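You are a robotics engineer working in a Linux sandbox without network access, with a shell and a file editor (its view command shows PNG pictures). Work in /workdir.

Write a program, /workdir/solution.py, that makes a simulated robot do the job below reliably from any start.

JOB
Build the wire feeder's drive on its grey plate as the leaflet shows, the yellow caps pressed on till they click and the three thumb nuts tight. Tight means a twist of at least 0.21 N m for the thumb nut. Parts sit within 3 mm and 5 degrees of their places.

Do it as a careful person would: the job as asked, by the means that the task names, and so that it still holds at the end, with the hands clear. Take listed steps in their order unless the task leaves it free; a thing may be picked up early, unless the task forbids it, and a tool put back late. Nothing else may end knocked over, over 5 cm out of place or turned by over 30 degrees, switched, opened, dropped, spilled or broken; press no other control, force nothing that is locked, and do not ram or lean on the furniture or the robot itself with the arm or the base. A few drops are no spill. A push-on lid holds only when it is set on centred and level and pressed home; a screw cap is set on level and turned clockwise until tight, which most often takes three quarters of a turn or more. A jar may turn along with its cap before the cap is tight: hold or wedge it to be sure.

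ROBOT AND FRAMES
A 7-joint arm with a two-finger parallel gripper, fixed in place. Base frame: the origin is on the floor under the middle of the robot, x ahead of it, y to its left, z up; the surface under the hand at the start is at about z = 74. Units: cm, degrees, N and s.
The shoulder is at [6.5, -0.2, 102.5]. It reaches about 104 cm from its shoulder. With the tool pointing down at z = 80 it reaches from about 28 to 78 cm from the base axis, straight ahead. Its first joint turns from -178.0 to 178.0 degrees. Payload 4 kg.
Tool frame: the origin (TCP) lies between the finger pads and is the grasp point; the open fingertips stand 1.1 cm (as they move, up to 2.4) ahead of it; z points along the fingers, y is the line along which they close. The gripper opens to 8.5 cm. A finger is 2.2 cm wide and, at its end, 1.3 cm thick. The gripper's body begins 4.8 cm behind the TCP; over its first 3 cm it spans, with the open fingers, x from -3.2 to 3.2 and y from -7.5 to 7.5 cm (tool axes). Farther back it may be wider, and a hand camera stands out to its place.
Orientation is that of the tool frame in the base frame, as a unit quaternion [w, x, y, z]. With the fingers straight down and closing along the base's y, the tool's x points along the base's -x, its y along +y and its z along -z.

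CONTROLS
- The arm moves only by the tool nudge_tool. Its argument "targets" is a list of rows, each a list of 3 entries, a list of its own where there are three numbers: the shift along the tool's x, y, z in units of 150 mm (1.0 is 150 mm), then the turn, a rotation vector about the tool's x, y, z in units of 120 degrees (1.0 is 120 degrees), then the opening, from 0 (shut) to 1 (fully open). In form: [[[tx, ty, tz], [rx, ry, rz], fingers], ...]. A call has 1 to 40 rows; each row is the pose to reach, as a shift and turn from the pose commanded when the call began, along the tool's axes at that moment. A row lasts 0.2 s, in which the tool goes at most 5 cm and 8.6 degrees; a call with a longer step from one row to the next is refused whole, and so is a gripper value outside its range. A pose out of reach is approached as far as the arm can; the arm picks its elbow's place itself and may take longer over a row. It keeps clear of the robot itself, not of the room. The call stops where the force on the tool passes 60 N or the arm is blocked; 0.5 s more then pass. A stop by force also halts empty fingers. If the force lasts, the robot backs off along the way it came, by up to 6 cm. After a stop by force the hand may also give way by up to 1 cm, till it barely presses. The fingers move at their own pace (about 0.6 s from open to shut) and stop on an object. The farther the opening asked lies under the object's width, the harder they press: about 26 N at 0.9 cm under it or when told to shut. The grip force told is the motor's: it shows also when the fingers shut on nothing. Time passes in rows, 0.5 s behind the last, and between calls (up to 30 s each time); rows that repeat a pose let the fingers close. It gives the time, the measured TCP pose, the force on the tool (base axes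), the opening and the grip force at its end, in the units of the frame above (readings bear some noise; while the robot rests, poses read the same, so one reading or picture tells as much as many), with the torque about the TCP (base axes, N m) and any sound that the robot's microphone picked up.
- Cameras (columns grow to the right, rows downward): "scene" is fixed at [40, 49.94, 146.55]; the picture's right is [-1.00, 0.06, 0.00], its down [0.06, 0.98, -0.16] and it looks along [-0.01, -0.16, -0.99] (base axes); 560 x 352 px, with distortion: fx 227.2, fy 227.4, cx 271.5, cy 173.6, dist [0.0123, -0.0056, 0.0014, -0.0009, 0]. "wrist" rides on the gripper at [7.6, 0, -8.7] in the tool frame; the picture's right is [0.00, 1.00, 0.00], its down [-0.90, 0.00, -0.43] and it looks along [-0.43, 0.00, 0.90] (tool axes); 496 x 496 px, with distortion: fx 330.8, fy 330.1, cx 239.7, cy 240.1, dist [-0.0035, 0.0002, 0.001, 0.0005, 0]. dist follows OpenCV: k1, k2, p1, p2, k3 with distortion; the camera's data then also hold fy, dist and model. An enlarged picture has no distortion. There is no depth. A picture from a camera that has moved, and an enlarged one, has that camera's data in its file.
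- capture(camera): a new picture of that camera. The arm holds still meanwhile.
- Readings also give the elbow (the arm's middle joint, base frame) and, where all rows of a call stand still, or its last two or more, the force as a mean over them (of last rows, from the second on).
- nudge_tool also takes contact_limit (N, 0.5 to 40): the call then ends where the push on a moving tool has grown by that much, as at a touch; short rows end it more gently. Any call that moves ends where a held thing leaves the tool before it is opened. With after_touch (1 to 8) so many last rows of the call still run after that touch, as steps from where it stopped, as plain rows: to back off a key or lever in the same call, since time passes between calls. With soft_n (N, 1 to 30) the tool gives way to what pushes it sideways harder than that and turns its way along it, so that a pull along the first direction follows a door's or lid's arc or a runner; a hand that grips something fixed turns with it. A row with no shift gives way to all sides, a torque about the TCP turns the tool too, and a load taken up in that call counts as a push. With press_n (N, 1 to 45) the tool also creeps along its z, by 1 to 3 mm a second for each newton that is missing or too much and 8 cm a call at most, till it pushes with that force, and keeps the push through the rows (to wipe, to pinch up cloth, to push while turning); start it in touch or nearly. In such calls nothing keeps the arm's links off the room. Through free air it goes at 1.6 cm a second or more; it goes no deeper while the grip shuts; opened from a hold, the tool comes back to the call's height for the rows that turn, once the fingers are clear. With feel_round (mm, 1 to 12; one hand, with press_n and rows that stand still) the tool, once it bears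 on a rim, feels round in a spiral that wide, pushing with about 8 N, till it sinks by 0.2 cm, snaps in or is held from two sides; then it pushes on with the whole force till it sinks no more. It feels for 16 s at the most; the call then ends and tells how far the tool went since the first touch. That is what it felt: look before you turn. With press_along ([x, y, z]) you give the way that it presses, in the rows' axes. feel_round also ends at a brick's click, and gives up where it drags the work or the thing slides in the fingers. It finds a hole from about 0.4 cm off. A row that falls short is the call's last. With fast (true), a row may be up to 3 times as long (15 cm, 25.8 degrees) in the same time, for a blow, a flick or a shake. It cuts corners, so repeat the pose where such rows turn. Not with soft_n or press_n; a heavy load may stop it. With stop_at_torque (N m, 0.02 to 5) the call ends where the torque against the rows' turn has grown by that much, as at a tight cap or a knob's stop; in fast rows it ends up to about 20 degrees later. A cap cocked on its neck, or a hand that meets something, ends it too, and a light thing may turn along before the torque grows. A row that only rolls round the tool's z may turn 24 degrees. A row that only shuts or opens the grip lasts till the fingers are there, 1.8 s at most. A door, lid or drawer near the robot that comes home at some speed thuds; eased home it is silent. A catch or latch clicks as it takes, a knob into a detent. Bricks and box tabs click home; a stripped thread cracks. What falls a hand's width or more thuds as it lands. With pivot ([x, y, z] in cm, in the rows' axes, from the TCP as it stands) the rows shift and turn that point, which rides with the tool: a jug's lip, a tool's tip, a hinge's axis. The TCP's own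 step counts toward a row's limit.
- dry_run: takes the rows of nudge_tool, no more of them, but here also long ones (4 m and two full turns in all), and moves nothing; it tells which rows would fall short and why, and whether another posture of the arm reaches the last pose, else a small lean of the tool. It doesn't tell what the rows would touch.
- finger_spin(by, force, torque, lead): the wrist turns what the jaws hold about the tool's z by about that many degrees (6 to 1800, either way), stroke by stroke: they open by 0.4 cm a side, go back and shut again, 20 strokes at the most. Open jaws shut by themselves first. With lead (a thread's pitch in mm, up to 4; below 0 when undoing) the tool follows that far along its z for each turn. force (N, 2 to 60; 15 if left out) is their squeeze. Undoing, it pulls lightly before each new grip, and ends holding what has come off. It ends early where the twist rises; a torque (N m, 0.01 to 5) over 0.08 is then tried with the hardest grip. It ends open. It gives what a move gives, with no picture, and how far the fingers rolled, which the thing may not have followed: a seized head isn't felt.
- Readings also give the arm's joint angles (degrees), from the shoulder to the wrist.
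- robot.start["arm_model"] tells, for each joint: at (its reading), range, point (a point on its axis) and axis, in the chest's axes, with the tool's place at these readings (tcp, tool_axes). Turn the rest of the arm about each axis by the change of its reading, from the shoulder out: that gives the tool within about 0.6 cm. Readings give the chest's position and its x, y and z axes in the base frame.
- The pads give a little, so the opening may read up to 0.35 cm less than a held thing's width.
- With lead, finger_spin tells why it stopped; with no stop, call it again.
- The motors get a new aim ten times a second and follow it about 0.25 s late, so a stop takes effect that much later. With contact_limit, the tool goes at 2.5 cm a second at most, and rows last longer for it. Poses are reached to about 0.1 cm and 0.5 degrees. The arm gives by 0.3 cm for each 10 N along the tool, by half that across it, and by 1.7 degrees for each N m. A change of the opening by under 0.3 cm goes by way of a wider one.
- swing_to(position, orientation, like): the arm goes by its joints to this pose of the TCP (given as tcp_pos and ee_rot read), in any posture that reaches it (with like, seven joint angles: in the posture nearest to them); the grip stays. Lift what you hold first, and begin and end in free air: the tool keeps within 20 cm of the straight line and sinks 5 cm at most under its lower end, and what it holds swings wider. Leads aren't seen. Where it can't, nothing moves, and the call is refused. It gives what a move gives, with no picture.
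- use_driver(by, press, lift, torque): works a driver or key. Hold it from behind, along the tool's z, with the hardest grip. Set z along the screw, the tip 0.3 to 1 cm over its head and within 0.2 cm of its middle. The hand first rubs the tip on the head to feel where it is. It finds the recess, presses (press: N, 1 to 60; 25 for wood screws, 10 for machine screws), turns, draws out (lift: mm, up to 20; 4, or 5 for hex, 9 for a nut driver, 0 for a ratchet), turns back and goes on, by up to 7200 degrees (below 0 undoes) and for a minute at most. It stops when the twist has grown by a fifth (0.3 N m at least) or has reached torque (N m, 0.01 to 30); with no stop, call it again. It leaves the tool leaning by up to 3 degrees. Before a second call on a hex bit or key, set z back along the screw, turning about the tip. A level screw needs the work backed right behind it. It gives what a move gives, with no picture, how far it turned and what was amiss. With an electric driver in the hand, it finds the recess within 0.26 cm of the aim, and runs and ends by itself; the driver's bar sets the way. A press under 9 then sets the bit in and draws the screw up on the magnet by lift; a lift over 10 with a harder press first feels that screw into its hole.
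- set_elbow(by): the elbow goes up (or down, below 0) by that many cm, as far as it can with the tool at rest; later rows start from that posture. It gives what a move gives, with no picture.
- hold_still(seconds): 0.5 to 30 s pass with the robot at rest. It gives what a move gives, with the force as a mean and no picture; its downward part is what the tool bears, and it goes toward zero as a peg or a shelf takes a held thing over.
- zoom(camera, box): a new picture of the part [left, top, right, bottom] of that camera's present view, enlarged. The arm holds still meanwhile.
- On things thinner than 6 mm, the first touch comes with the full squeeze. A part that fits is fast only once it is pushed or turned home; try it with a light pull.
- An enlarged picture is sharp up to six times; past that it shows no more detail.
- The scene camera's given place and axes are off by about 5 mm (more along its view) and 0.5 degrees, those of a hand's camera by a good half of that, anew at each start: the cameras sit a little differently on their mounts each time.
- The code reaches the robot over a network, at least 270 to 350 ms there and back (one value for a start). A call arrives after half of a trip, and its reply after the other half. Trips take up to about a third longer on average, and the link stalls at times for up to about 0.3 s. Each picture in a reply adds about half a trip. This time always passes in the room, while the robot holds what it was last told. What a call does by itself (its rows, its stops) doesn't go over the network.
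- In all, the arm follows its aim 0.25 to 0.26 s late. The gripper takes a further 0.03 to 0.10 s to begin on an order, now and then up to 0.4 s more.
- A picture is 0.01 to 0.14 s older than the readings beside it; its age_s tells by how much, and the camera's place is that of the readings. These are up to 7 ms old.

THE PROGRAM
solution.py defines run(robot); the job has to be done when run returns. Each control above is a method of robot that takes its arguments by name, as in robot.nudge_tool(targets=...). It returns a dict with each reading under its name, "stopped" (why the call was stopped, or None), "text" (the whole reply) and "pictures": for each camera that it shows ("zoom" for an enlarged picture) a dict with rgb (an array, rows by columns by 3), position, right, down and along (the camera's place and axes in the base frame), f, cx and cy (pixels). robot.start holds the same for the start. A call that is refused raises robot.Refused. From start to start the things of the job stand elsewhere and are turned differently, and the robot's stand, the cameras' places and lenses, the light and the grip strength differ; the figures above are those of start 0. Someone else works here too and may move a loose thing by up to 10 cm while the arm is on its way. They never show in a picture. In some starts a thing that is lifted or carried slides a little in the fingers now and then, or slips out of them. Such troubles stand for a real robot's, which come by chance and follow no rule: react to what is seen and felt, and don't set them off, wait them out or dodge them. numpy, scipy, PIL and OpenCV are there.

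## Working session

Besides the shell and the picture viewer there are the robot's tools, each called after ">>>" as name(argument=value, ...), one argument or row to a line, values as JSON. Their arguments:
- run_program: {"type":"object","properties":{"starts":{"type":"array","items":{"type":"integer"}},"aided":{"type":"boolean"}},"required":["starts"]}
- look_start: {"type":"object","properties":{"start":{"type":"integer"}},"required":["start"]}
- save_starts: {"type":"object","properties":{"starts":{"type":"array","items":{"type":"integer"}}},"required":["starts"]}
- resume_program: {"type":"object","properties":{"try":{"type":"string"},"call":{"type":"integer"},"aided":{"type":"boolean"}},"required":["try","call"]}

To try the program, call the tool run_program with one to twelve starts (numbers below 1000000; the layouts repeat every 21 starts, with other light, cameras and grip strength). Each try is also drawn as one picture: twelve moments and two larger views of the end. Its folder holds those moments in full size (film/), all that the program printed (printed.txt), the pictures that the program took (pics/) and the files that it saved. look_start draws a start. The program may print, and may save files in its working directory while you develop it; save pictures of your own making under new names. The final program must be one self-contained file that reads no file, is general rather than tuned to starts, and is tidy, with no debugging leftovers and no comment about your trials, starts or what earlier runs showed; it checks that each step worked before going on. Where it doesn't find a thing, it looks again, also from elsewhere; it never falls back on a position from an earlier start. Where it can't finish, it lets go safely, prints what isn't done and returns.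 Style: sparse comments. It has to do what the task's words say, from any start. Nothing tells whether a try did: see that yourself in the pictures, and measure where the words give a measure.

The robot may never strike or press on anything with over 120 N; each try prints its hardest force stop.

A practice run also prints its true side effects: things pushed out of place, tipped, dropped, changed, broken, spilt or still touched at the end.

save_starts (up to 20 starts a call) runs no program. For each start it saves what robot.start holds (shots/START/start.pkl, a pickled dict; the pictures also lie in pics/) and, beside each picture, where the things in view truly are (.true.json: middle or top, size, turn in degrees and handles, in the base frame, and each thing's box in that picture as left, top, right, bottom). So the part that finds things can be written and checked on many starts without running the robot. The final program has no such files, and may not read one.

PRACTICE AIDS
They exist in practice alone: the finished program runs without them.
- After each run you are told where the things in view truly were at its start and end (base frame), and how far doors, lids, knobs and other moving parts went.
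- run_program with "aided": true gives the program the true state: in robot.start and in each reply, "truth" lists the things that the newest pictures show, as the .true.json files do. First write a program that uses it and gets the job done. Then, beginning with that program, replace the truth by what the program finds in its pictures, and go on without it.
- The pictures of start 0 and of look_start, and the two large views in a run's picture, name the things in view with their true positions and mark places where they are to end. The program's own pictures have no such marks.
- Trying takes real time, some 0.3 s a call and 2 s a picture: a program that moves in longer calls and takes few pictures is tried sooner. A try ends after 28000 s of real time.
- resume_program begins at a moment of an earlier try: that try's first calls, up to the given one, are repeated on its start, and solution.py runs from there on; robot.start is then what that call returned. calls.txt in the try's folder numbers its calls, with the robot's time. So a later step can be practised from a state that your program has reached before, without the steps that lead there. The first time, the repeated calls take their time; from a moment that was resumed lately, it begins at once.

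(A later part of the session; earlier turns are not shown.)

```bash
cd /workdir && ls src tmp runs && wc -l src/*
```

```text
runs:
002_start1
003_start2
004_start2
005_start2
006_start2
007_start2
008_start2
009_start12
009_start15
009_start16
009_start2
009_start3
009_start6
009_start7
009_start8
010_start1
010_start16
010_start4
010_start7
011_start17
012_start2
012_start7

src:
a_geom.py
b_models.py
c_vision.py
d_kin.py
e_arm.py
f_cell.py
g_plan.py
h_job.py

tmp:
a.png
cal.pkl
dbg.py
exp.py
fitparts.py
fitplate.py
fitplate2.py
m0.png
m1.png
plate.pkl
plate2.pkl
plates.pkl
t1.py
t10.py
t2.py
t3.py
t4.py
t5.py
t6.py
t7.py
t8.py
t9.py
v1.py
  199 src/a_geom.py
  178 src/b_models.py
  269 src/c_vision.py
   74 src/d_kin.py
   97 src/e_arm.py
  159 src/f_cell.py
  113 src/g_plan.py
  148 src/h_job.py
 1237 total
```

```bash
cd /workdir && cat src/a_geom.py src/b_models.py
```

```text
import math
from dataclasses import dataclass, field
from functools import cached_property, lru_cache

import cv2
import numpy as np
from scipy.spatial import ConvexHull
from scipy.spatial.transform import Rotation

X, Y, Z = np.eye(3)


# ---------------------------------------------------------------- poses (4 x 4, cm and degrees)

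def pose(at=(0, 0, 0), turn=(0, 0, 0)):
    T = np.eye(4)
    T[:3, :3] = Rotation.from_rotvec(turn, degrees=True).as_matrix()
    T[:3, 3] = at
    return T


def flat(x, y, z, yaw=0.0):
    return pose((x, y, z), (0, 0, yaw))


def frame(at, axes):
    T = np.eye(4)
    T[:3, :3] = Rotation.from_matrix(axes).as_matrix()
    T[:3, 3] = at
    return T


def inv(T):
    return np.linalg.inv(T)


def apply(T, points):
    return np.asarray(points) @ T[:3, :3].T + T[:3, 3]


def turn_of(T):
    return Rotation.from_matrix(T[:3, :3]).as_rotvec(degrees=True)


def heading(v):
    return math.degrees(math.atan2(v[1], v[0]))


def wrap(angle, period=360.0):
    return (angle + period / 2) % period - period / 2


def norm(v):
    return float(np.linalg.norm(v))


def unit(v):
    return np.asarray(v) / (np.linalg.norm(v, axis=-1, keepdims=True) + 1e-12)


def between(a, b):
    return math.degrees(math.acos(np.clip(unit(a) @ unit(b), -1, 1)))


def shifted(T, by):
    return pose(by) @ T


# ---------------------------------------------------------------- shapes

class Shape:
    """Convex solids, with sample points on their sharp edges and the cones that give round outlines."""

    def __init__(self, spacing=0.2):
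        self.spacing = spacing
        self.solids, self.planes, self.cones = [], [], []
        self.points, self.tangents = np.zeros((0, 3)), np.zeros((0, 3))

    def _steps(self, length):
        n = max(1, round(length / self.spacing))
        return (np.arange(n)[:, None] + 0.5) / n

    def _add(self, points, tangents):
        self.points = np.vstack([self.points, points])
        self.tangents = np.vstack([self.tangents, np.broadcast_to(tangents, points.shape)])

    @staticmethod
    def _spokes(axis, n):
        u = unit(np.cross(axis, X if abs(axis[0]) < 0.9 else Y))
        a = np.arange(n)[:, None] * 2 * np.pi / n
        return u * np.cos(a) + np.cross(axis, u) * np.sin(a)

    def solid(self, corners):
        self.solids.append(np.array(corners, float))
        self.planes.append(np.unique(ConvexHull(corners).equations.round(5), axis=0))
        return self

    def line(self, a, b):
        a, b = np.array(a, float), np.array(b, float)
        self._add(a + (b - a) * self._steps(norm(b - a)), unit(b - a))
        return self

    def loop(self, outline, z):
        for a, b in zip(outline, outline[1:] + outline[:1]):
            self.line((*a, z), (*b, z))
        return self

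    def ring(self, centre, radius, axis=Z):
        spokes = self._spokes(axis, max(12, round(2 * np.pi * radius / self.spacing)))
        self._add(centre + radius * spokes, np.cross(axis, spokes))
        return self

    def prism(self, outline, z0, z1, edges=True):
        if edges:
            self.loop(outline, z0).loop(outline, z1)
            for p in outline:
                self.line((*p, z0), (*p, z1))
        return self.solid([(*p, z) for p in outline for z in (z0, z1)])

    def box(self, x0, x1, y0, y1, z0, z1, edges=True):
        return self.prism(rectangle(x0, x1, y0, y1), z0, z1, edges)

    def turned(self, base, profile, rings=None, axis=Z, outline=True):
        """A convex body of revolution; profile holds (height, radius), rings which of them show as edges."""
        base, spokes = np.array(base, float), self._spokes(axis, 16)
        self.solid(np.vstack([base + h * axis + r * spokes for h, r in profile]))
        for k in range(len(profile)) if rings is None else rings:
            self.ring(base + profile[k][0] * axis, profile[k][1], axis)
        for (h0, r0), (h1, r1) in zip(profile, profile[1:]):
            if outline and h1 - h0 > 0.25:
                self.cones.append((base + h0 * axis, axis, h1 - h0, r0, r1))
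        return self

    def edges(self, eye):
        """Points and tangents of the edges and outlines that can be seen from eye."""
        points, tangents = [self.points], [self.tangents]
        for base, axis, length, r0, r1 in self.cones:
            v = eye - base
            out = v - (v @ axis) * axis
            c = (r0 + (r1 - r0) / length * (v @ axis)) / (norm(out) + 1e-9)
            if abs(c) > 0.98:
                continue
            for side in (-1, 1):
                spoke = c * unit(out) + side * math.sqrt(1 - c * c) * np.cross(axis, unit(out))
                a, b = base + r0 * spoke, base + length * axis + r1 * spoke
                points.append(a + (b - a) * self._steps(length))
                tangents.append(np.broadcast_to(unit(b - a), points[-1].shape))
        points, tangents = np.vstack(points), np.vstack(tangents)
        seen = ~self.hides(points, eye)
        return points[seen], tangents[seen]

    def hides(self, points, eye, grow=-0.015):
        hidden = np.zeros(len(points), bool)
        for planes in self.planes:
            start = points @ planes[:, :3].T + planes[:, 3] - grow
            end = planes[:, :3] @ eye + planes[:, 3] - grow
            t = start / np.where(start == end, 1e-12, start - end)
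            enter = np.where(start > 0, np.where(end > 0, 2, t), 0).max(1)
            leave = np.where((start <= 0) & (end > 0), t, 1).min(1)
            hidden |= enter < leave
        return hidden

    def distance(self, points):
        """A lower bound of the points' least distance to the shape, below zero inside it; at most 3."""
        low, high = self.corners.min(0) - 3, self.corners.max(0) + 3
        points = points[((points > low) & (points < high)).all(1)]
        return min((points @ p[:, :3].T + p[:, 3]).max(1).min(initial=3.0) for p in self.planes)

    @cached_property
    def corners(self):
        return np.vstack(self.solids)

    @cached_property
    def skin(self):
        """Points all over the surface, closer together on small solids."""
        found = []
        for solid in self.solids:
            spacing = max(0.3, np.ptp(solid, axis=0).max() / 14)
            a, b = (m.ravel() / 16 for m in np.indices((17, 17)))
            weights = np.c_[a, b, 1 - a - b][a + b <= 1]
            points = np.vstack([solid, *(weights @ solid[ConvexHull(solid).simplices])])
            found.append(points[np.unique(np.round(points / spacing), axis=0, return_index=True)[1]])
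        return np.vstack(found)

    @cached_property
    def middle(self):
        return (self.corners.min(0) + self.corners.max(0)) / 2

    @cached_property
    def radius(self):
        return np.linalg.norm(self.corners - self.middle, axis=1).max()


def rectangle(x0, x1, y0, y1):
    return [(x0, y0), (x1, y0), (x1, y1), (x0, y1)]


def circle(centre, radius):
    return np.array([apply(flat(*centre, yaw), (radius, 0, 0)) for yaw in range(0, 360, 30)])
# ---------------------------------------------------------------- the kit

def gear_shape(disc, disc_top, hub, top, bore):
    shape = Shape().turned((0, 0, 0), [(0, disc), (disc_top, disc)], rings=[], outline=False)
    return shape.turned((0, 0, 0), [(disc_top, hub), (top, hub)]).ring(top * Z, bore)


def roll_shape(radius):
    shape = Shape().turned((0, 0, 0), [(0, radius - 0.1), (0.1, radius), (1.9, radius), (2.0, radius - 0.1)], [1, 2, 3])
    return shape.ring(2.0 * Z, 0.61).ring(1.92 * Z, 0.53)


def guide_shape(kind):
    shape = Shape().box(-0.88, 0.88, -0.78, 0.78, 0, 3.98)
    nose = [(0.88, 0.4), (1.6, 0.4), (2.6, 0.18)]
    if kind != "outlet":
        shape.turned(3 * Z, nose, [2], X)
    if kind != "inlet":
        shape.turned(3 * Z, nose, [2], -X)
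    if kind == "inlet":
        shape.turned(3 * Z, [(0.88, 0.4), (1.4, 0.4)], [], -X).turned(3 * Z, [(1.4, 0.4), (2.4, 0.9)], [1], -X)
    if kind == "outlet":
        shape.turned(3 * Z, [(1.0, 0.65), (1.6, 0.65)], [], X, outline=False)
        shape.turned(3 * Z, [(1.6, 0.4), (2.75, 0.4)], [1], X)
    return shape


def arm_shape(side):
    shape = Shape()
    for x0, x1, top in ((-1.1, 6.5, 1.8), (6.5, 7.5, 0.65), (7.5, 8.2, 1.8)):
        shape.box(*sorted((side * x0, side * x1)), -1, 1, 0, top)
    boss = [(-1.1, -1), (-1.1, -4.75), (-0.47, -5.4), (0.47, -5.4), (1.1, -4.75), (1.1, -1)]
    shape.prism([(side * 2.2 + x, y) for x, y in boss], 0, 1.8)
    axle = (side * 2.2, -4.3, 0)
    shape.turned(axle, [(1.8, 0.8), (1.97, 0.8)]).turned(axle, [(1.97, 0.5), (4.15, 0.5)])
    shape.turned(axle, [(4.15, 0.4), (4.8, 0.4), (5.0, 0.3)], [2])
    return shape.ring(1.8 * Z, 0.55).ring(np.array([side * 4.6, 0, 1.8]), 0.47)


def arm_grips(side):
    return [Grip(2.0, 0.35, 1.8, (90,), (side * 4.8, 0)), Grip(2.2, 0.35, 1.8, (0,), (side * 2.2, -2.7)),
            Grip(2.0, 0.35, 1.8, (90,), (side * -0.3, 0))]


def cap_shape():
    return Shape(0.15).turned((0, 0, 0), [(0, 0.95), (1.35, 0.95), (1.62, 0.72)], [0, 1])


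def nut_shape():
    return Shape(0.15).turned((0, 0, 0), [(0.3, 1.47), (1.95, 1.47), (2.13, 1.31)], [2])


def lever_shape():
    shape = Shape().turned((0, 0, 0), [(0, 0.89), (2.12, 0.89)]).ring(2.12 * Z, 0.44)
    shape.turned(1.1 * Z, [(0.89, 0.35), (4.8, 0.35)], [], Y).turned(1.1 * Z, [(4.8, 0.7), (5.9, 0.7)], [0], Y)
    return shape.turned(1.1 * Z, [(5.9, 0.83), (6.2, 1.12), (8.5, 1.12), (8.8, 0.83)], [0, 3], Y)


def bridge_shape():
    shape = Shape().box(-3, 3, -1, 1, 0, 1.02)
    for x, radius in ((-1.8, 0.55), (0, 0.46), (1.8, 0.55)):
        shape.ring(np.array([x, 0, 1.02]), radius)
    return shape


def plate_shape():
    """The bare plate; its frame has the middle pocket at the origin and the labels toward -y."""
    shape = Shape(0.3).box(-11.35, 11.35, -6.4, 10.8, -1.5, 0, edges=False)
    shape.box(-11, 11, -6, 10.4, -PLATE_HEIGHT, -1.5, edges=False).box(-2.7, 2.7, 10, 12.4, -PLATE_HEIGHT, -1.2, edges=False)
    for x in (-8.3, 0, 8.3):
        shape.box(x - 1.235, x + 1.235, -1.135, 1.135, 0, 1.0).loop(rectangle(x - 0.93, x + 0.93, -0.83, 0.83), 1.0)
    pins = [(0, -3.55, 0.4, 0, 2.45), (0, 6.2, 0.4, 0, 4.23)]
    for side in (-1, 1):
        shape.box(side * 10 - 2.1, side * 10 + 2.1, -7.5, 12.0, -PLATE_HEIGHT, 0.7 - PLATE_HEIGHT, edges=False)
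        shape.loop(rectangle(side * 9 - 2.01, side * 9 + 2.01, -5.655, -4.335), 0)
        shape.turned((side * 4, -2.05, 0), [(0, 0.5), (3.95, 0.5)], [])
        pins += [(side * 4, -2.05, 0.4, 3.95, 5.32), (side * 1.8, 6.2, 0.5, 0, 2.57),
                 (side * 6.4, 6.2, 0.4, 0, 1.65), (side * 8.8, 2.8, 0.4, 0, 2.4)]
    for x, y, radius, foot, top in pins:
        shape.turned((x, y, 0), [(foot, radius), (top - 0.2, radius), (top, radius - 0.1)], [2])
    return shape


def finger_tip(opening):
    """How far the tips stand ahead of the TCP; the fingers ride on links, so they advance as they shut."""
    return math.sqrt(5.75 ** 2 - (opening / 2 - 0.57) ** 2) - 3.3


@lru_cache(None)
def hand_shape(opening):
    shape = Shape()
    y, tip = opening / 2, finger_tip(opening)
    crank = math.radians(40) - math.asin((y - 0.57) / 5.75)
    elbow = (3.06 + 3.2 * math.cos(crank - 0.12), -8.35 + 3.2 * math.sin(crank - 0.12))
    heel = [(y + 2.7, tip - 4.45), (y + 3.3, tip - 4.9), (y + 3.3, tip - 5.9), (y + 1.9, tip - 5.9)]
    pieces = [(1.1, [(y, tip), (y + 0.65, tip), (y + 1.3, tip - 0.65), (y + 1.3, tip - 3.8), (y, tip - 3.8)]),
              (1.35, [(y, tip - 3.7), (y + 1.5, tip - 3.7), (y, tip - 5.1)] + heel),
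              (1.35, heel + [(elbow[0] + 0.8, elbow[1] + 0.5), (elbow[0] + 0.8, elbow[1] - 0.8), (3.0, -9.3)]),
              (1.95, [(y + 0.1, tip - 3.9), (y + 1.4, tip - 3.9), (2.2, -8.0), (0.7, -7.5)])]
    for side in (-1, 1):
        for half, outline in pieces:
            shape.solid([(x, side * y, z) for y, z in outline for x in (-half, half)])
    return shape.box(-3.2, 3.2, -4.3, 4.3, -9.4, -5.8)


def wrist_shape():
    shape = Shape().box(-5.5, 10, -1.6, 1.6, -12.5, -8.4).turned((0, 0, 0), [(-14, 4.3), (-7.5, 3.9)])
    return shape.turned((1.5, 0, 0), [(-32, 6.6), (-13.8, 6.6)])


@dataclass(eq=False)
class Grip:
    width: float
    low: float              # the height of the finger tips on the part
    top: float              # the height of what they hold
    across: tuple = None    # the headings along which they may close; any if none
    at: tuple = (0, 0)
    aside: float = 0.0      # how far the pads are off its middle, along the tool's x


@dataclass(eq=False)
class Kind:
    name: str
    shape: Shape
    tone: tuple     # log red/green, log blue/green and log green, less those of the table
    period: float   # the turn after which it looks the same again; 0 if it is round
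    grips: list     # the first is the one to fit it with, the others only serve to fetch it


@dataclass(eq=False)
class Thing:
    kind: Kind
    T: np.ndarray

    @property
    def middle(self):
        return apply(self.T, self.kind.shape.middle)


@dataclass(eq=False)
class Step:
    kind: Kind
    place: np.ndarray   # in the plate's frame
    depth: float        # how far it goes down its pin or pocket


TABLE_HEIGHT, PLATE_HEIGHT = 74.0, 7.0
STEEL, BRASS = (-0.19, 0.27, 0.0), (0.06, -0.59, -0.2)
LEAFLET = Shape().solid([(x, y, z) for x in (-21.2, 21.2) for y, z in ((0, 0), (0, 0.4), (15.2, 26.8), (16.5, 26.8), (19.3, 0))])
GUIDE_GRIPS = [Grip(1.6, 2.5, 4.0, (90,)), Grip(1.6, 1.8, 4.0, (90, 75, 105))]
KINDS = {kind.name: kind for kind in (
    Kind("gear", gear_shape(2.45, 1.3, 1.2, 1.98, 0.53), STEEL, 0, [Grip(4.8, 0.3, 1.3), Grip(2.4, 1.4, 2.0)]),
    Kind("pinion", gear_shape(1.83, 1.25, 1.0, 2.48, 0.43), BRASS, 0, [Grip(2.0, 1.45, 2.5), Grip(3.6, 0.25, 1.25)]),
    Kind("inlet guide", guide_shape("inlet"), (-0.13, 0.2, 0.4), 360, GUIDE_GRIPS),
    Kind("centre guide", guide_shape("centre"), (-0.83, -0.16, -0.3), 180, GUIDE_GRIPS),
    Kind("outlet guide", guide_shape("outlet"), BRASS, 360, GUIDE_GRIPS),
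    Kind("drive roll", roll_shape(2.0), (-0.05, -0.41, 0.0), 0, [Grip(4.0, 0.6, 2.0)]),
    Kind("red arm", arm_shape(-1), (0.82, 0.19, -0.7), 360, arm_grips(-1)),
    Kind("blue arm", arm_shape(1), (-0.49, 0.8, -0.4), 360, arm_grips(1)),
    Kind("bridge", bridge_shape(), STEEL, 180, [Grip(2.0, 0.2, 1.0, (90,)), Grip(6.0, 0.2, 1.0, (0,))]),
    Kind("pressure roll", roll_shape(1.8), (-0.23, 0.36, -1.2), 0, [Grip(3.6, 0.9, 2.0, aside=0.4)]),
    Kind("cap", cap_shape(), (0.05, -0.95, 0.2), 0, [Grip(1.9, 0.35, 1.4)]),
    Kind("lever", lever_shape(), (-0.19, 0.28, -0.45), 360,
         [Grip(1.8, 1.3, 2.1, (-15, 0, 15)), Grip(2.2, 0.3, 2.0, (0,), (0, 7.0)), Grip(0.7, 0.4, 1.5, (0,), (0, 3.0))]),
    Kind("nut", nut_shape(), (-0.2, 0.31, -0.9), 0, [Grip(3.0, 0.7, 2.0)]),
)}
PLATE, WRIST = plate_shape(), wrist_shape()

STEPS = [Step(KINDS[name], flat(x, y, z), depth) for name, x, y, z, depth in (
    ("gear", -4, -2.05, 0, 5.3), ("gear", 4, -2.05, 0, 5.3), ("pinion", 0, -3.55, 0, 2.45),
    ("inlet guide", -8.3, 0, 0, 1.0), ("centre guide", 0, 0, 0, 1.0), ("outlet guide", 8.3, 0, 0, 1.0),
    ("drive roll", -4, -2.05, 2, 3.3), ("drive roll", 4, -2.05, 2, 3.3),
    ("red arm", -1.8, 6.2, 0, 2.55), ("blue arm", 1.8, 6.2, 0, 2.55), ("bridge", 0, 6.2, 1.8, 2.4),
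    ("pressure roll", -4, 1.9, 2, 3.0), ("pressure roll", 4, 1.9, 2, 3.0),
    ("cap", -4, 1.9, 4, 1.0), ("cap", 4, 1.9, 4, 1.0),
    ("lever", -8.8, 2.8, 0, 2.4), ("lever", 8.8, 2.8, 0, 2.4),
    ("nut", -4, -2.05, 4, 1.3), ("nut", 4, -2.05, 4, 1.3), ("nut", 0, 6.2, 2.8, 1.4),
)]
```

```bash
cd /workdir && cat src/c_vision.py src/d_kin.py
```

```text
# ---------------------------------------------------------------- pictures

def given_pose(data):
    return frame(data["position"], np.stack([data["right"], data["down"], data["along"]], 1))


def grown(mask, by):
    size = 2 * abs(round(by)) + 1
    kernel = cv2.getStructuringElement(cv2.MORPH_ELLIPSE, (size, size))
    return (cv2.dilate if by > 0 else cv2.erode)(mask.astype(np.uint8), kernel) > 0


class Picture:
    def __init__(self, data, camera, tool=None, opening=None):
        self.rgb, self.camera, self.tool, self.opening = data["rgb"], camera, tool, opening
        self.K = np.array([[data["f"], 0, data["cx"]], [0, data["f"], data["cy"]], [0, 0, 1]])
        self.smooth = cv2.GaussianBlur(np.sqrt(self.rgb.astype(np.float32) / 255), (0, 0), 0.9)

    @property
    def eye(self):
        return self.camera[:3, 3]

    @property
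    def hand(self):
        return hand_shape(round(self.opening, 1)), self.tool

    @cached_property
    def tones(self):
        log = np.log(cv2.GaussianBlur(self.rgb.astype(np.float32), (0, 0), 0.9) + 4)
        return np.dstack([log[..., 0] - log[..., 1], log[..., 2] - log[..., 1], log[..., 1]])

    def density(self, point):
        """Pixels to the cm at that point."""
        return self.K[0, 0] / max(1.0, (point - self.eye) @ self.camera[:3, 2])

    def project(self, points):
        p = apply(inv(self.camera), points) @ self.K.T
        return p[..., :2] / np.maximum(p[..., 2:], 1e-3)

    def inside(self, uv, border=4):
        return ((uv > border) & (uv < np.array(self.rgb.shape[1::-1]) - 1 - border)).all(-1)

    def locate(self, uv, z):
        """Where the rays through these pixels meet the level z."""
        rays = np.c_[uv, np.ones(len(uv))] @ (self.camera[:3, :3] @ inv(self.K)).T
        return self.eye + rays * ((z - self.eye[2]) / np.minimum(rays[:, 2:], -1e-3))

    def from_above(self, image, T, half, density, flags=cv2.INTER_LINEAR):
        """The image redrawn on the x-y plane of T, 2 * half wide, with density pixels to the cm."""
        grid = np.array([[1 / density, 0, -half], [0, 1 / density, -half], [0, 0, 0], [0, 0, 1]])
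        warp = self.K @ (inv(self.camera) @ T @ grid)[:3]
        size = (round(2 * half * density) + 1,) * 2
        return cv2.warpPerspective(image, warp, size, flags=flags | cv2.WARP_INVERSE_MAP)

    def silhouette(self, shape, T, grow=0, scale=1.0):
        """The pixels that the shape covers, grown by so many pixels."""
        mask = np.zeros(np.round(np.array(self.rgb.shape[:2]) * scale).astype(int), np.uint8)
        for solid in shape.solids:
            points = apply(T, solid)
            if ((points - self.eye) @ self.camera[:3, 2]).min() > 1:
                uv = ((self.project(points) + 0.5) * scale - 0.5).clip(-2e4, 2e4)
                cv2.fillConvexPoly(mask, cv2.convexHull(np.round(uv * 8).astype(np.int32)), 1, shift=3)
        return grown(mask, grow)

    def nearest_edges(self, uv, normals, spread):
        """How far along each normal the likeliest edge lies, and how clear it is (0 to 1)."""
        reach = int(2.5 * spread + 2)
        steps = np.arange(-reach, reach + 0.1, 0.5)
        profile = 0
        for aside in (-1.5, 0, 1.5):
            at = uv[:, None] + normals[:, None] * steps[:, None] + aside * normals[:, None, ::-1] * (-1, 1)
            at = at.astype(np.float32)
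            profile += cv2.remap(self.smooth, at[..., 0], at[..., 1], cv2.INTER_CUBIC, None, cv2.BORDER_REPLICATE) / 3
        slope = np.linalg.norm(profile[:, 2:] - profile[:, :-2], axis=2)
        before, here, after = slope[:, :-2], slope[:, 1:-1], slope[:, 2:]
        merit = np.sqrt(here) * np.exp(-0.5 * (steps[2:-2] / spread) ** 2) * (here >= before) * (here > after)
        best = np.arange(len(uv)), merit.argmax(1)
        found = merit[best] > 0
        bend = np.minimum(before[best] - 2 * here[best] + after[best], -1e-9)
        offset = steps[2:-2][best[1]] + 0.25 * (before[best] - after[best]) / bend
        return offset * found, np.clip((here[best] - 0.007) / 0.025, 0, 1) * found


def edge_terms(picture, shape, T, spread, covers=()):
    """Pixel offsets of the shape's edges, their weights, and their slopes for a shift and turn in its own frame."""
    points, tangents = shape.edges(apply(inv(T), picture.eye))
    seen = picture.inside(picture.project(apply(T, points)))
    for cover, place in covers:
        seen &= ~cover.hides(apply(inv(place) @ T, points), apply(inv(place), picture.eye), 0.08)
    points, tangents = points[seen], tangents[seen]
    if len(points) < 5:
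        return np.zeros(0), np.zeros(0), np.zeros((0, 6))
    local = inv(picture.camera) @ T
    p, uv = apply(local, points), picture.project(apply(T, points))
    along = picture.project(apply(T, points + 0.01 * tangents)) - uv
    usable = np.linalg.norm(along, axis=1) > 0.003 * picture.K[0, 0] / p[:, 2]
    normals = unit(along)[:, ::-1] * (-1, 1)
    offsets, weights = picture.nearest_edges(uv, normals, spread)
    slope = np.c_[normals, -(normals * p[:, :2]).sum(1) / p[:, 2]] * picture.K[0, 0] / p[:, 2:] @ local[:3, :3]
    return offsets[usable], weights[usable], np.c_[slope, np.radians(np.cross(points, slope))][usable]


def robust_step(offsets, weights, slopes, spread, stiffness, drift):
    step = np.zeros(slopes.shape[1])
    scale = 0.5 * spread
    for _ in range(4):
        w = weights / (scale ** 2 + (offsets - slopes @ step) ** 2)
        step = np.linalg.solve(slopes.T @ (slopes * w[:, None]) + stiffness, slopes.T @ (w * offsets) - stiffness @ drift)
    return step


def fit(pictures, shape, guess, doubt, reach=0.35, covers=(), axes=None):
    """Moves the shape's edges onto those in the pictures; returns its pose and the share of edges that match.

    doubt is how far the guess may be off: three shifts and three turns, along axes (the base's if none).
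    """
    R = guess[:3, :3] if axes is None else axes.T @ guess[:3, :3]
    mix = np.kron(np.eye(2), R) / np.array(doubt, float)[:, None]
    T = guess
    for spread in np.geomspace(max(2.0, reach * pictures[0].density(guess[:3, 3])), 1.5, 10):
        offsets, weights, slopes = map(np.concatenate, zip(*(edge_terms(p, shape, T, spread, covers) for p in pictures)))
        if len(offsets) < 10:
            return T, 0.0
        moved = inv(guess) @ T
        step = robust_step(offsets, weights, slopes, spread, mix.T @ mix, np.r_[moved[:3, 3], turn_of(moved)])
        T = T @ pose(step[:3], step[3:])
    return T, float(np.mean(weights * (np.abs(offsets - slopes @ step) < 1.5)))


def find_plate(picture, around, top):
    """Matches the plate's outline, pockets and labels; returns its rough pose and the match's score."""
    density, half = 3.0, 45.0
    x, y = np.meshgrid(np.arange(-42, 43) / density, np.arange(-27, 40) / density)
    on_plate = (np.abs(x) < 11.5) & (y > -6.5) & (y < 10.7)
    marks = 1.0 * ((np.abs(np.abs(x) - 9) < 2) & (np.abs(y + 5) < 0.7))
    marks -= 1.3 * ((np.abs(wrap(x, 8.3)) < 1) & (np.abs(y) < 1))
    marks = cv2.GaussianBlur(marks.astype(np.float32), (0, 0), 1.0)[9:-9, 9:-9]
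    log = np.log(cv2.GaussianBlur(picture.rgb.astype(np.float32), (0, 0), 0.8) + 6)
    channels = np.dstack([log[..., 1], np.clip(log[..., 2] - log[..., 0], -0.5, 0.5), np.ones_like(log[..., 0])])
    best = None, -1.0
    for yaw in range(0, 360, 2):
        T = flat(*around[:2], top, yaw)
        grey, blue, shown = cv2.split(picture.from_above(channels, T, half, density))
        outline = cv2.matchTemplate(blue, on_plate.astype(np.float32), cv2.TM_CCOEFF_NORMED)
        detail = cv2.matchTemplate(grey, marks, cv2.TM_CCOEFF_NORMED)[9:-9, 9:-9]
        whole = cv2.erode(shown, np.ones(x.shape), anchor=(0, 0))[:len(outline), :outline.shape[1]] > 0.99
        _, score, _, (u, v) = cv2.minMaxLoc((outline + detail) / 2 * whole)
        if score > best[1]:
            best = T @ pose(((u + 42) / density - half, (v + 27) / density - half, 0)), score
    return best


def fit_plate_and_mount(pictures, plate):
    """Fits the plate's pose and the hand camera's error on its mount together; also returns the match."""
    cameras = [p.camera for p in pictures]
    guess, error = plate, np.eye(4)
    stiffness = np.diag(1 / np.array([1, 1, 1, 0.01, 0.01, 2] + [0.4] * 6) ** 2)
    for spread in np.geomspace(9, 1.2, 14):
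        terms = []
        for picture, camera in zip(pictures, cameras):
            picture.camera = camera @ error
            offsets, weights, slopes = edge_terms(picture, PLATE, plate, spread, [picture.hand])
            B = inv(plate) @ picture.camera
            R, lever = B[:3, :3], np.radians(np.cross(B[:3, 3], B[:3, :3].T).T)
            terms.append((offsets, weights, np.c_[slopes, -slopes @ np.block([[R, lever], [0 * R, R]])]))
        offsets, weights, slopes = map(np.concatenate, zip(*terms))
        moved = inv(guess) @ plate
        drift = np.r_[moved[:3, 3], turn_of(moved), error[:3, 3], turn_of(error)]
        step = robust_step(offsets, weights, slopes, spread, stiffness, drift)
        plate, error = plate @ pose(step[:3], step[3:6]), error @ pose(step[6:9], step[9:])
    return plate, error, float(np.mean(weights * (np.abs(offsets - slopes @ step) < 1.5)))


def likeness(tones, tone, tolerance):
    return np.exp(-0.5 * (((tones - np.float32(tone)) / np.float32(tolerance)) ** 2).sum(-1))


def table_tones(picture, wood):
    """The picture's tones less those of the table, and how much each pixel looks like the table."""
    tones = picture.tones - np.float32([*wood, 0])
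    wooden = likeness(tones[..., :2], 0, (0.09, 0.1))
    if (wooden > 0.7).any():
        tones[..., 2] -= np.median(tones[wooden > 0.7, 2])
    glare = (picture.rgb[..., 1] > 247) | (tones[..., 2] > 0.5)
    return tones, wooden * np.clip(2.5 * (tones[..., 2] + 1.0), 0, 1) * ~glare


def find_leaflet(picture, plate, wood):
    """Matches the leaflet's front edge behind the plate; returns its pose and the match's score."""
    density, half = 2.0, 50.0
    x, y = np.meshgrid(np.arange(-50, 51) / density, np.arange(-8, 9) / density)
    pattern = np.float32(np.where(np.abs(x) < 21.2, np.sign(y), -1.0 * (y < 2)))
    tones, wooden = table_tones(picture, wood)
    evidence = likeness(tones, (-0.13, 0.17, 0.5), (0.1, 0.1, 0.7)) - wooden
    best = None, -1.0
    for yaw in range(-40, 41):
        T = plate @ flat(0, 30, -PLATE_HEIGHT, yaw)
        scores = cv2.matchTemplate(picture.from_above(evidence, T, half, density), pattern, cv2.TM_CCORR)
        _, score, _, (u, v) = cv2.minMaxLoc(scores / np.abs(pattern).sum())
        if score > best[1]:
            best = T @ pose(((u + 50) / density - half, (v + 8) / density - half, 0)), score
    return best


def blobs(mask, least):
    """The mask's connected patches of at least so many pixels, the largest first."""
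    count, labels, stats, _ = cv2.connectedComponentsWithStats(mask.astype(np.uint8))
    areas = stats[:, cv2.CC_STAT_AREA]
    return [labels == k for k in sorted(range(1, count), key=lambda k: -areas[k]) if areas[k] >= least]


def table_mask(wooden):
    """The outline of the table top, with all that stands on it."""
    patches = blobs(grown(wooden > 0.6, -2), 1500)
    mask = np.zeros(wooden.shape, np.uint8)
    if patches:
        cv2.fillConvexPoly(mask, cv2.convexHull(cv2.findNonZero(np.any(patches, axis=0).astype(np.uint8))), 1)
    return mask > 0


def evidence_for(kind, tones, wooden):
    """From 1 where a pixel has the kind's colour to -1 where it shows the table."""
    like = likeness(tones, kind.tone, (0.17 + 0.35 * abs(kind.tone[0]), 0.17 + 0.4 * abs(kind.tone[1]), 1.1))
    return like * (1 - wooden) - wooden


def outline_guesses(picture, kind, evidence, around):
    """For each turn of the kind, its best place near a point of the table: (area explained, kind, pose)."""
    scale = min(1.0, 8 / picture.density(around))
    evidence = cv2.resize(evidence, None, fx=scale, fy=scale, interpolation=cv2.INTER_AREA)
    centre = picture.project(around + Z) * scale
    v, u = np.indices(evidence.shape)
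    away = np.hypot(u - centre[0], v - centre[1]) / (picture.density(around) * scale)
    if evidence[away < 1.2].max(initial=0) < 0.5:
        return
    for yaw in np.arange(0, kind.period or 1, 10):
        T = flat(*around, yaw) @ pose(-kind.shape.middle * (1, 1, 0))
        pattern = picture.silhouette(kind.shape, T, 0, scale)
        left, top, wide, high = cv2.boundingRect(pattern.astype(np.uint8))
        if wide:
            sums = cv2.filter2D(evidence, -1, np.float32(pattern[top:top + high, left:left + wide]),
                                borderType=cv2.BORDER_CONSTANT)
            _, score, _, peak = cv2.minMaxLoc(sums * (away < 0.6 * kind.shape.radius + 1))
            a, b = picture.locate(np.array([(left + wide // 2, top + high // 2), peak]) / scale, around[2] + 1)
            yield score, kind, shifted(T, b - a)


def identify(picture, around, wood, covers):
    """The part that best explains what stands near a point of the table, or None."""
    tones, wooden = table_tones(picture, wood)
    free = table_mask(wooden) & ~np.any([picture.silhouette(shape, T, 2) for shape, T in covers], axis=0)
    maps = {kind: evidence_for(kind, tones, wooden) * free for kind in KINDS.values()}
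    guesses = [guess for kind in maps for guess in outline_guesses(picture, kind, maps[kind], around)]
    guesses.sort(key=lambda guess: -guess[0])
    tried, best = [], (0.0, None)
    for score, kind, T in guesses:
        if score < 0.7 * guesses[0][0] or len(tried) == 6:
            break
        if any(kind is other and abs(wrap(turn_of(inv(S) @ T)[2], kind.period or 1)) < 15 for other, S in tried):
            continue
        tried.append((kind, T))
        T, match = fit([picture], kind.shape, T, (0.3, 0.3, 0.01, 0.01, 0.01, 6), covers=covers)
        shown = picture.silhouette(kind.shape, T)
        inside, rim = maps[kind][shown], grown(shown, 0.3 * picture.density(around)) & ~shown & free
        merit = inside.sum() * (1 + match)
        picture.notes = getattr(picture, "notes", []) + [(kind.name, round(float(score)), round(float(inside.mean()), 2), round(match, 2), round(float(merit)), round(float(wooden[rim].mean()), 2))]
        if merit > best[0] and inside.mean() > 0.3 and match > 0.35 and wooden[rim].sum() > 0.45 * rim.sum():
            best = merit, Thing(kind, T)
    return best[1]
# ---------------------------------------------------------------- kinematics

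def tool_axes(yaw, lean=0.0):
    """Fingers down with the camera's side toward yaw; lean tips the fingers toward that side."""
    return flat(0, 0, 0, yaw) @ pose(turn=(0, -lean, 0)) @ np.diag([1.0, -1, -1, 1])


class Kinematics:
    def __init__(self, start):
        model = start["arm_model"]
        chest = frame(start["chest position"], np.array(start["chest axes"]).T)
        self.rest, self.range = np.array(model["at"]), np.array(model["range"])
        self.points = apply(chest, model["point"])
        self.axes = unit(model["axis"]) @ chest[:3, :3].T
        self.tool = chest @ frame(model["tcp"], np.array(model["tool_axes"]).T)
        self.shoulder = np.array([*self.points[0, :2], self.points[1, 2]])
        self.wrist = apply(inv(self.tool), self.points[5])
        self.span = norm(self.points[3] - self.points[1]) + norm(self.points[5] - self.points[3])

    def forward(self, q):
        """The tool's pose, and the point and axis of each joint."""
        turns = Rotation.from_rotvec(self.axes * (q - self.rest)[:, None], degrees=True).as_matrix()
        T, points, axes = np.eye(4), [], []
        for R, point, axis in zip(turns, self.points, self.axes):
            points.append(apply(T, point))
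            axes.append(T[:3, :3] @ axis)
            T[:3, 3] += T[:3, :3] @ (point - R @ point)
            T[:3, :3] = T[:3, :3] @ R
        return T @ self.tool, np.array(points), np.array(axes)

    def bearing(self, point):
        return heading(point - self.shoulder)

    def to_polar(self, T):
        """Bearing, radius, height, tilt (two numbers) and twist, all as seen from the shoulder."""
        bearing = self.bearing(T[:3, 3])
        R = inv(flat(0, 0, 0, bearing)) @ T
        tilt = unit(np.cross(-Z, R[:3, 2])) * between(-Z, R[:3, 2])
        twist = heading((inv(pose(turn=tilt)) @ R)[:3, 0])
        return np.array([bearing, norm((T[:3, 3] - self.shoulder)[:2]), T[2, 3], *tilt[:2], twist])

    def from_polar(self, polar):
        bearing, radius, z, *tilt, twist = polar
        return flat(*self.shoulder[:2], z, bearing) @ pose((radius, 0, 0), (*tilt, 0)) @ tool_axes(twist)

    def stretch(self, T):
        return norm(apply(T, self.wrist) - self.shoulder)

    def in_reach(self, T):
        return 27 < self.stretch(T) < self.span - 1.0

    def pulled_in(self, T):
        """The pose, moved toward the shoulder as far as it takes to reach it."""
        while self.stretch(T) > self.span - 1.0 and norm((T[:3, 3] - self.shoulder)[:2]) > 25:
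            T = shifted(T, 0.5 * unit((self.shoulder - T[:3, 3]) * (1, 1, 0)))
        return T

    def solve(self, T):
        """Joint angles for T with the elbow up and the wrist well bent, or None."""
        if not self.in_reach(T):
            return None
        bearing = self.bearing(apply(T, self.wrist))
        q = np.array([bearing, 40, 0, 70, 0, 70, wrap(heading(T[:3, 0]) - bearing)], float)
        free = [0, 1, 3, 4, 5, 6]
        for _ in range(40):
            now, points, axes = self.forward(q)
            error = np.r_[T[:3, 3] - now[:3, 3], 30 * np.radians(turn_of(T @ inv(now)))]
            if norm(error) < 0.01:
                fits = (q > self.range[:, 0] + 6).all() and (q < self.range[:, 1] - 6).all()
                return q if fits and q[5] > 15 and abs(q[4]) < 110 else None
            J = np.c_[np.cross(axes, now[:3, 3] - points), 30 * axes][free].T
            step = np.degrees(np.linalg.solve(J.T @ J + 0.3 * np.eye(6), J.T @ error))
            q[free] += step * min(1.0, 20 / np.abs(step).max())
        return None
```

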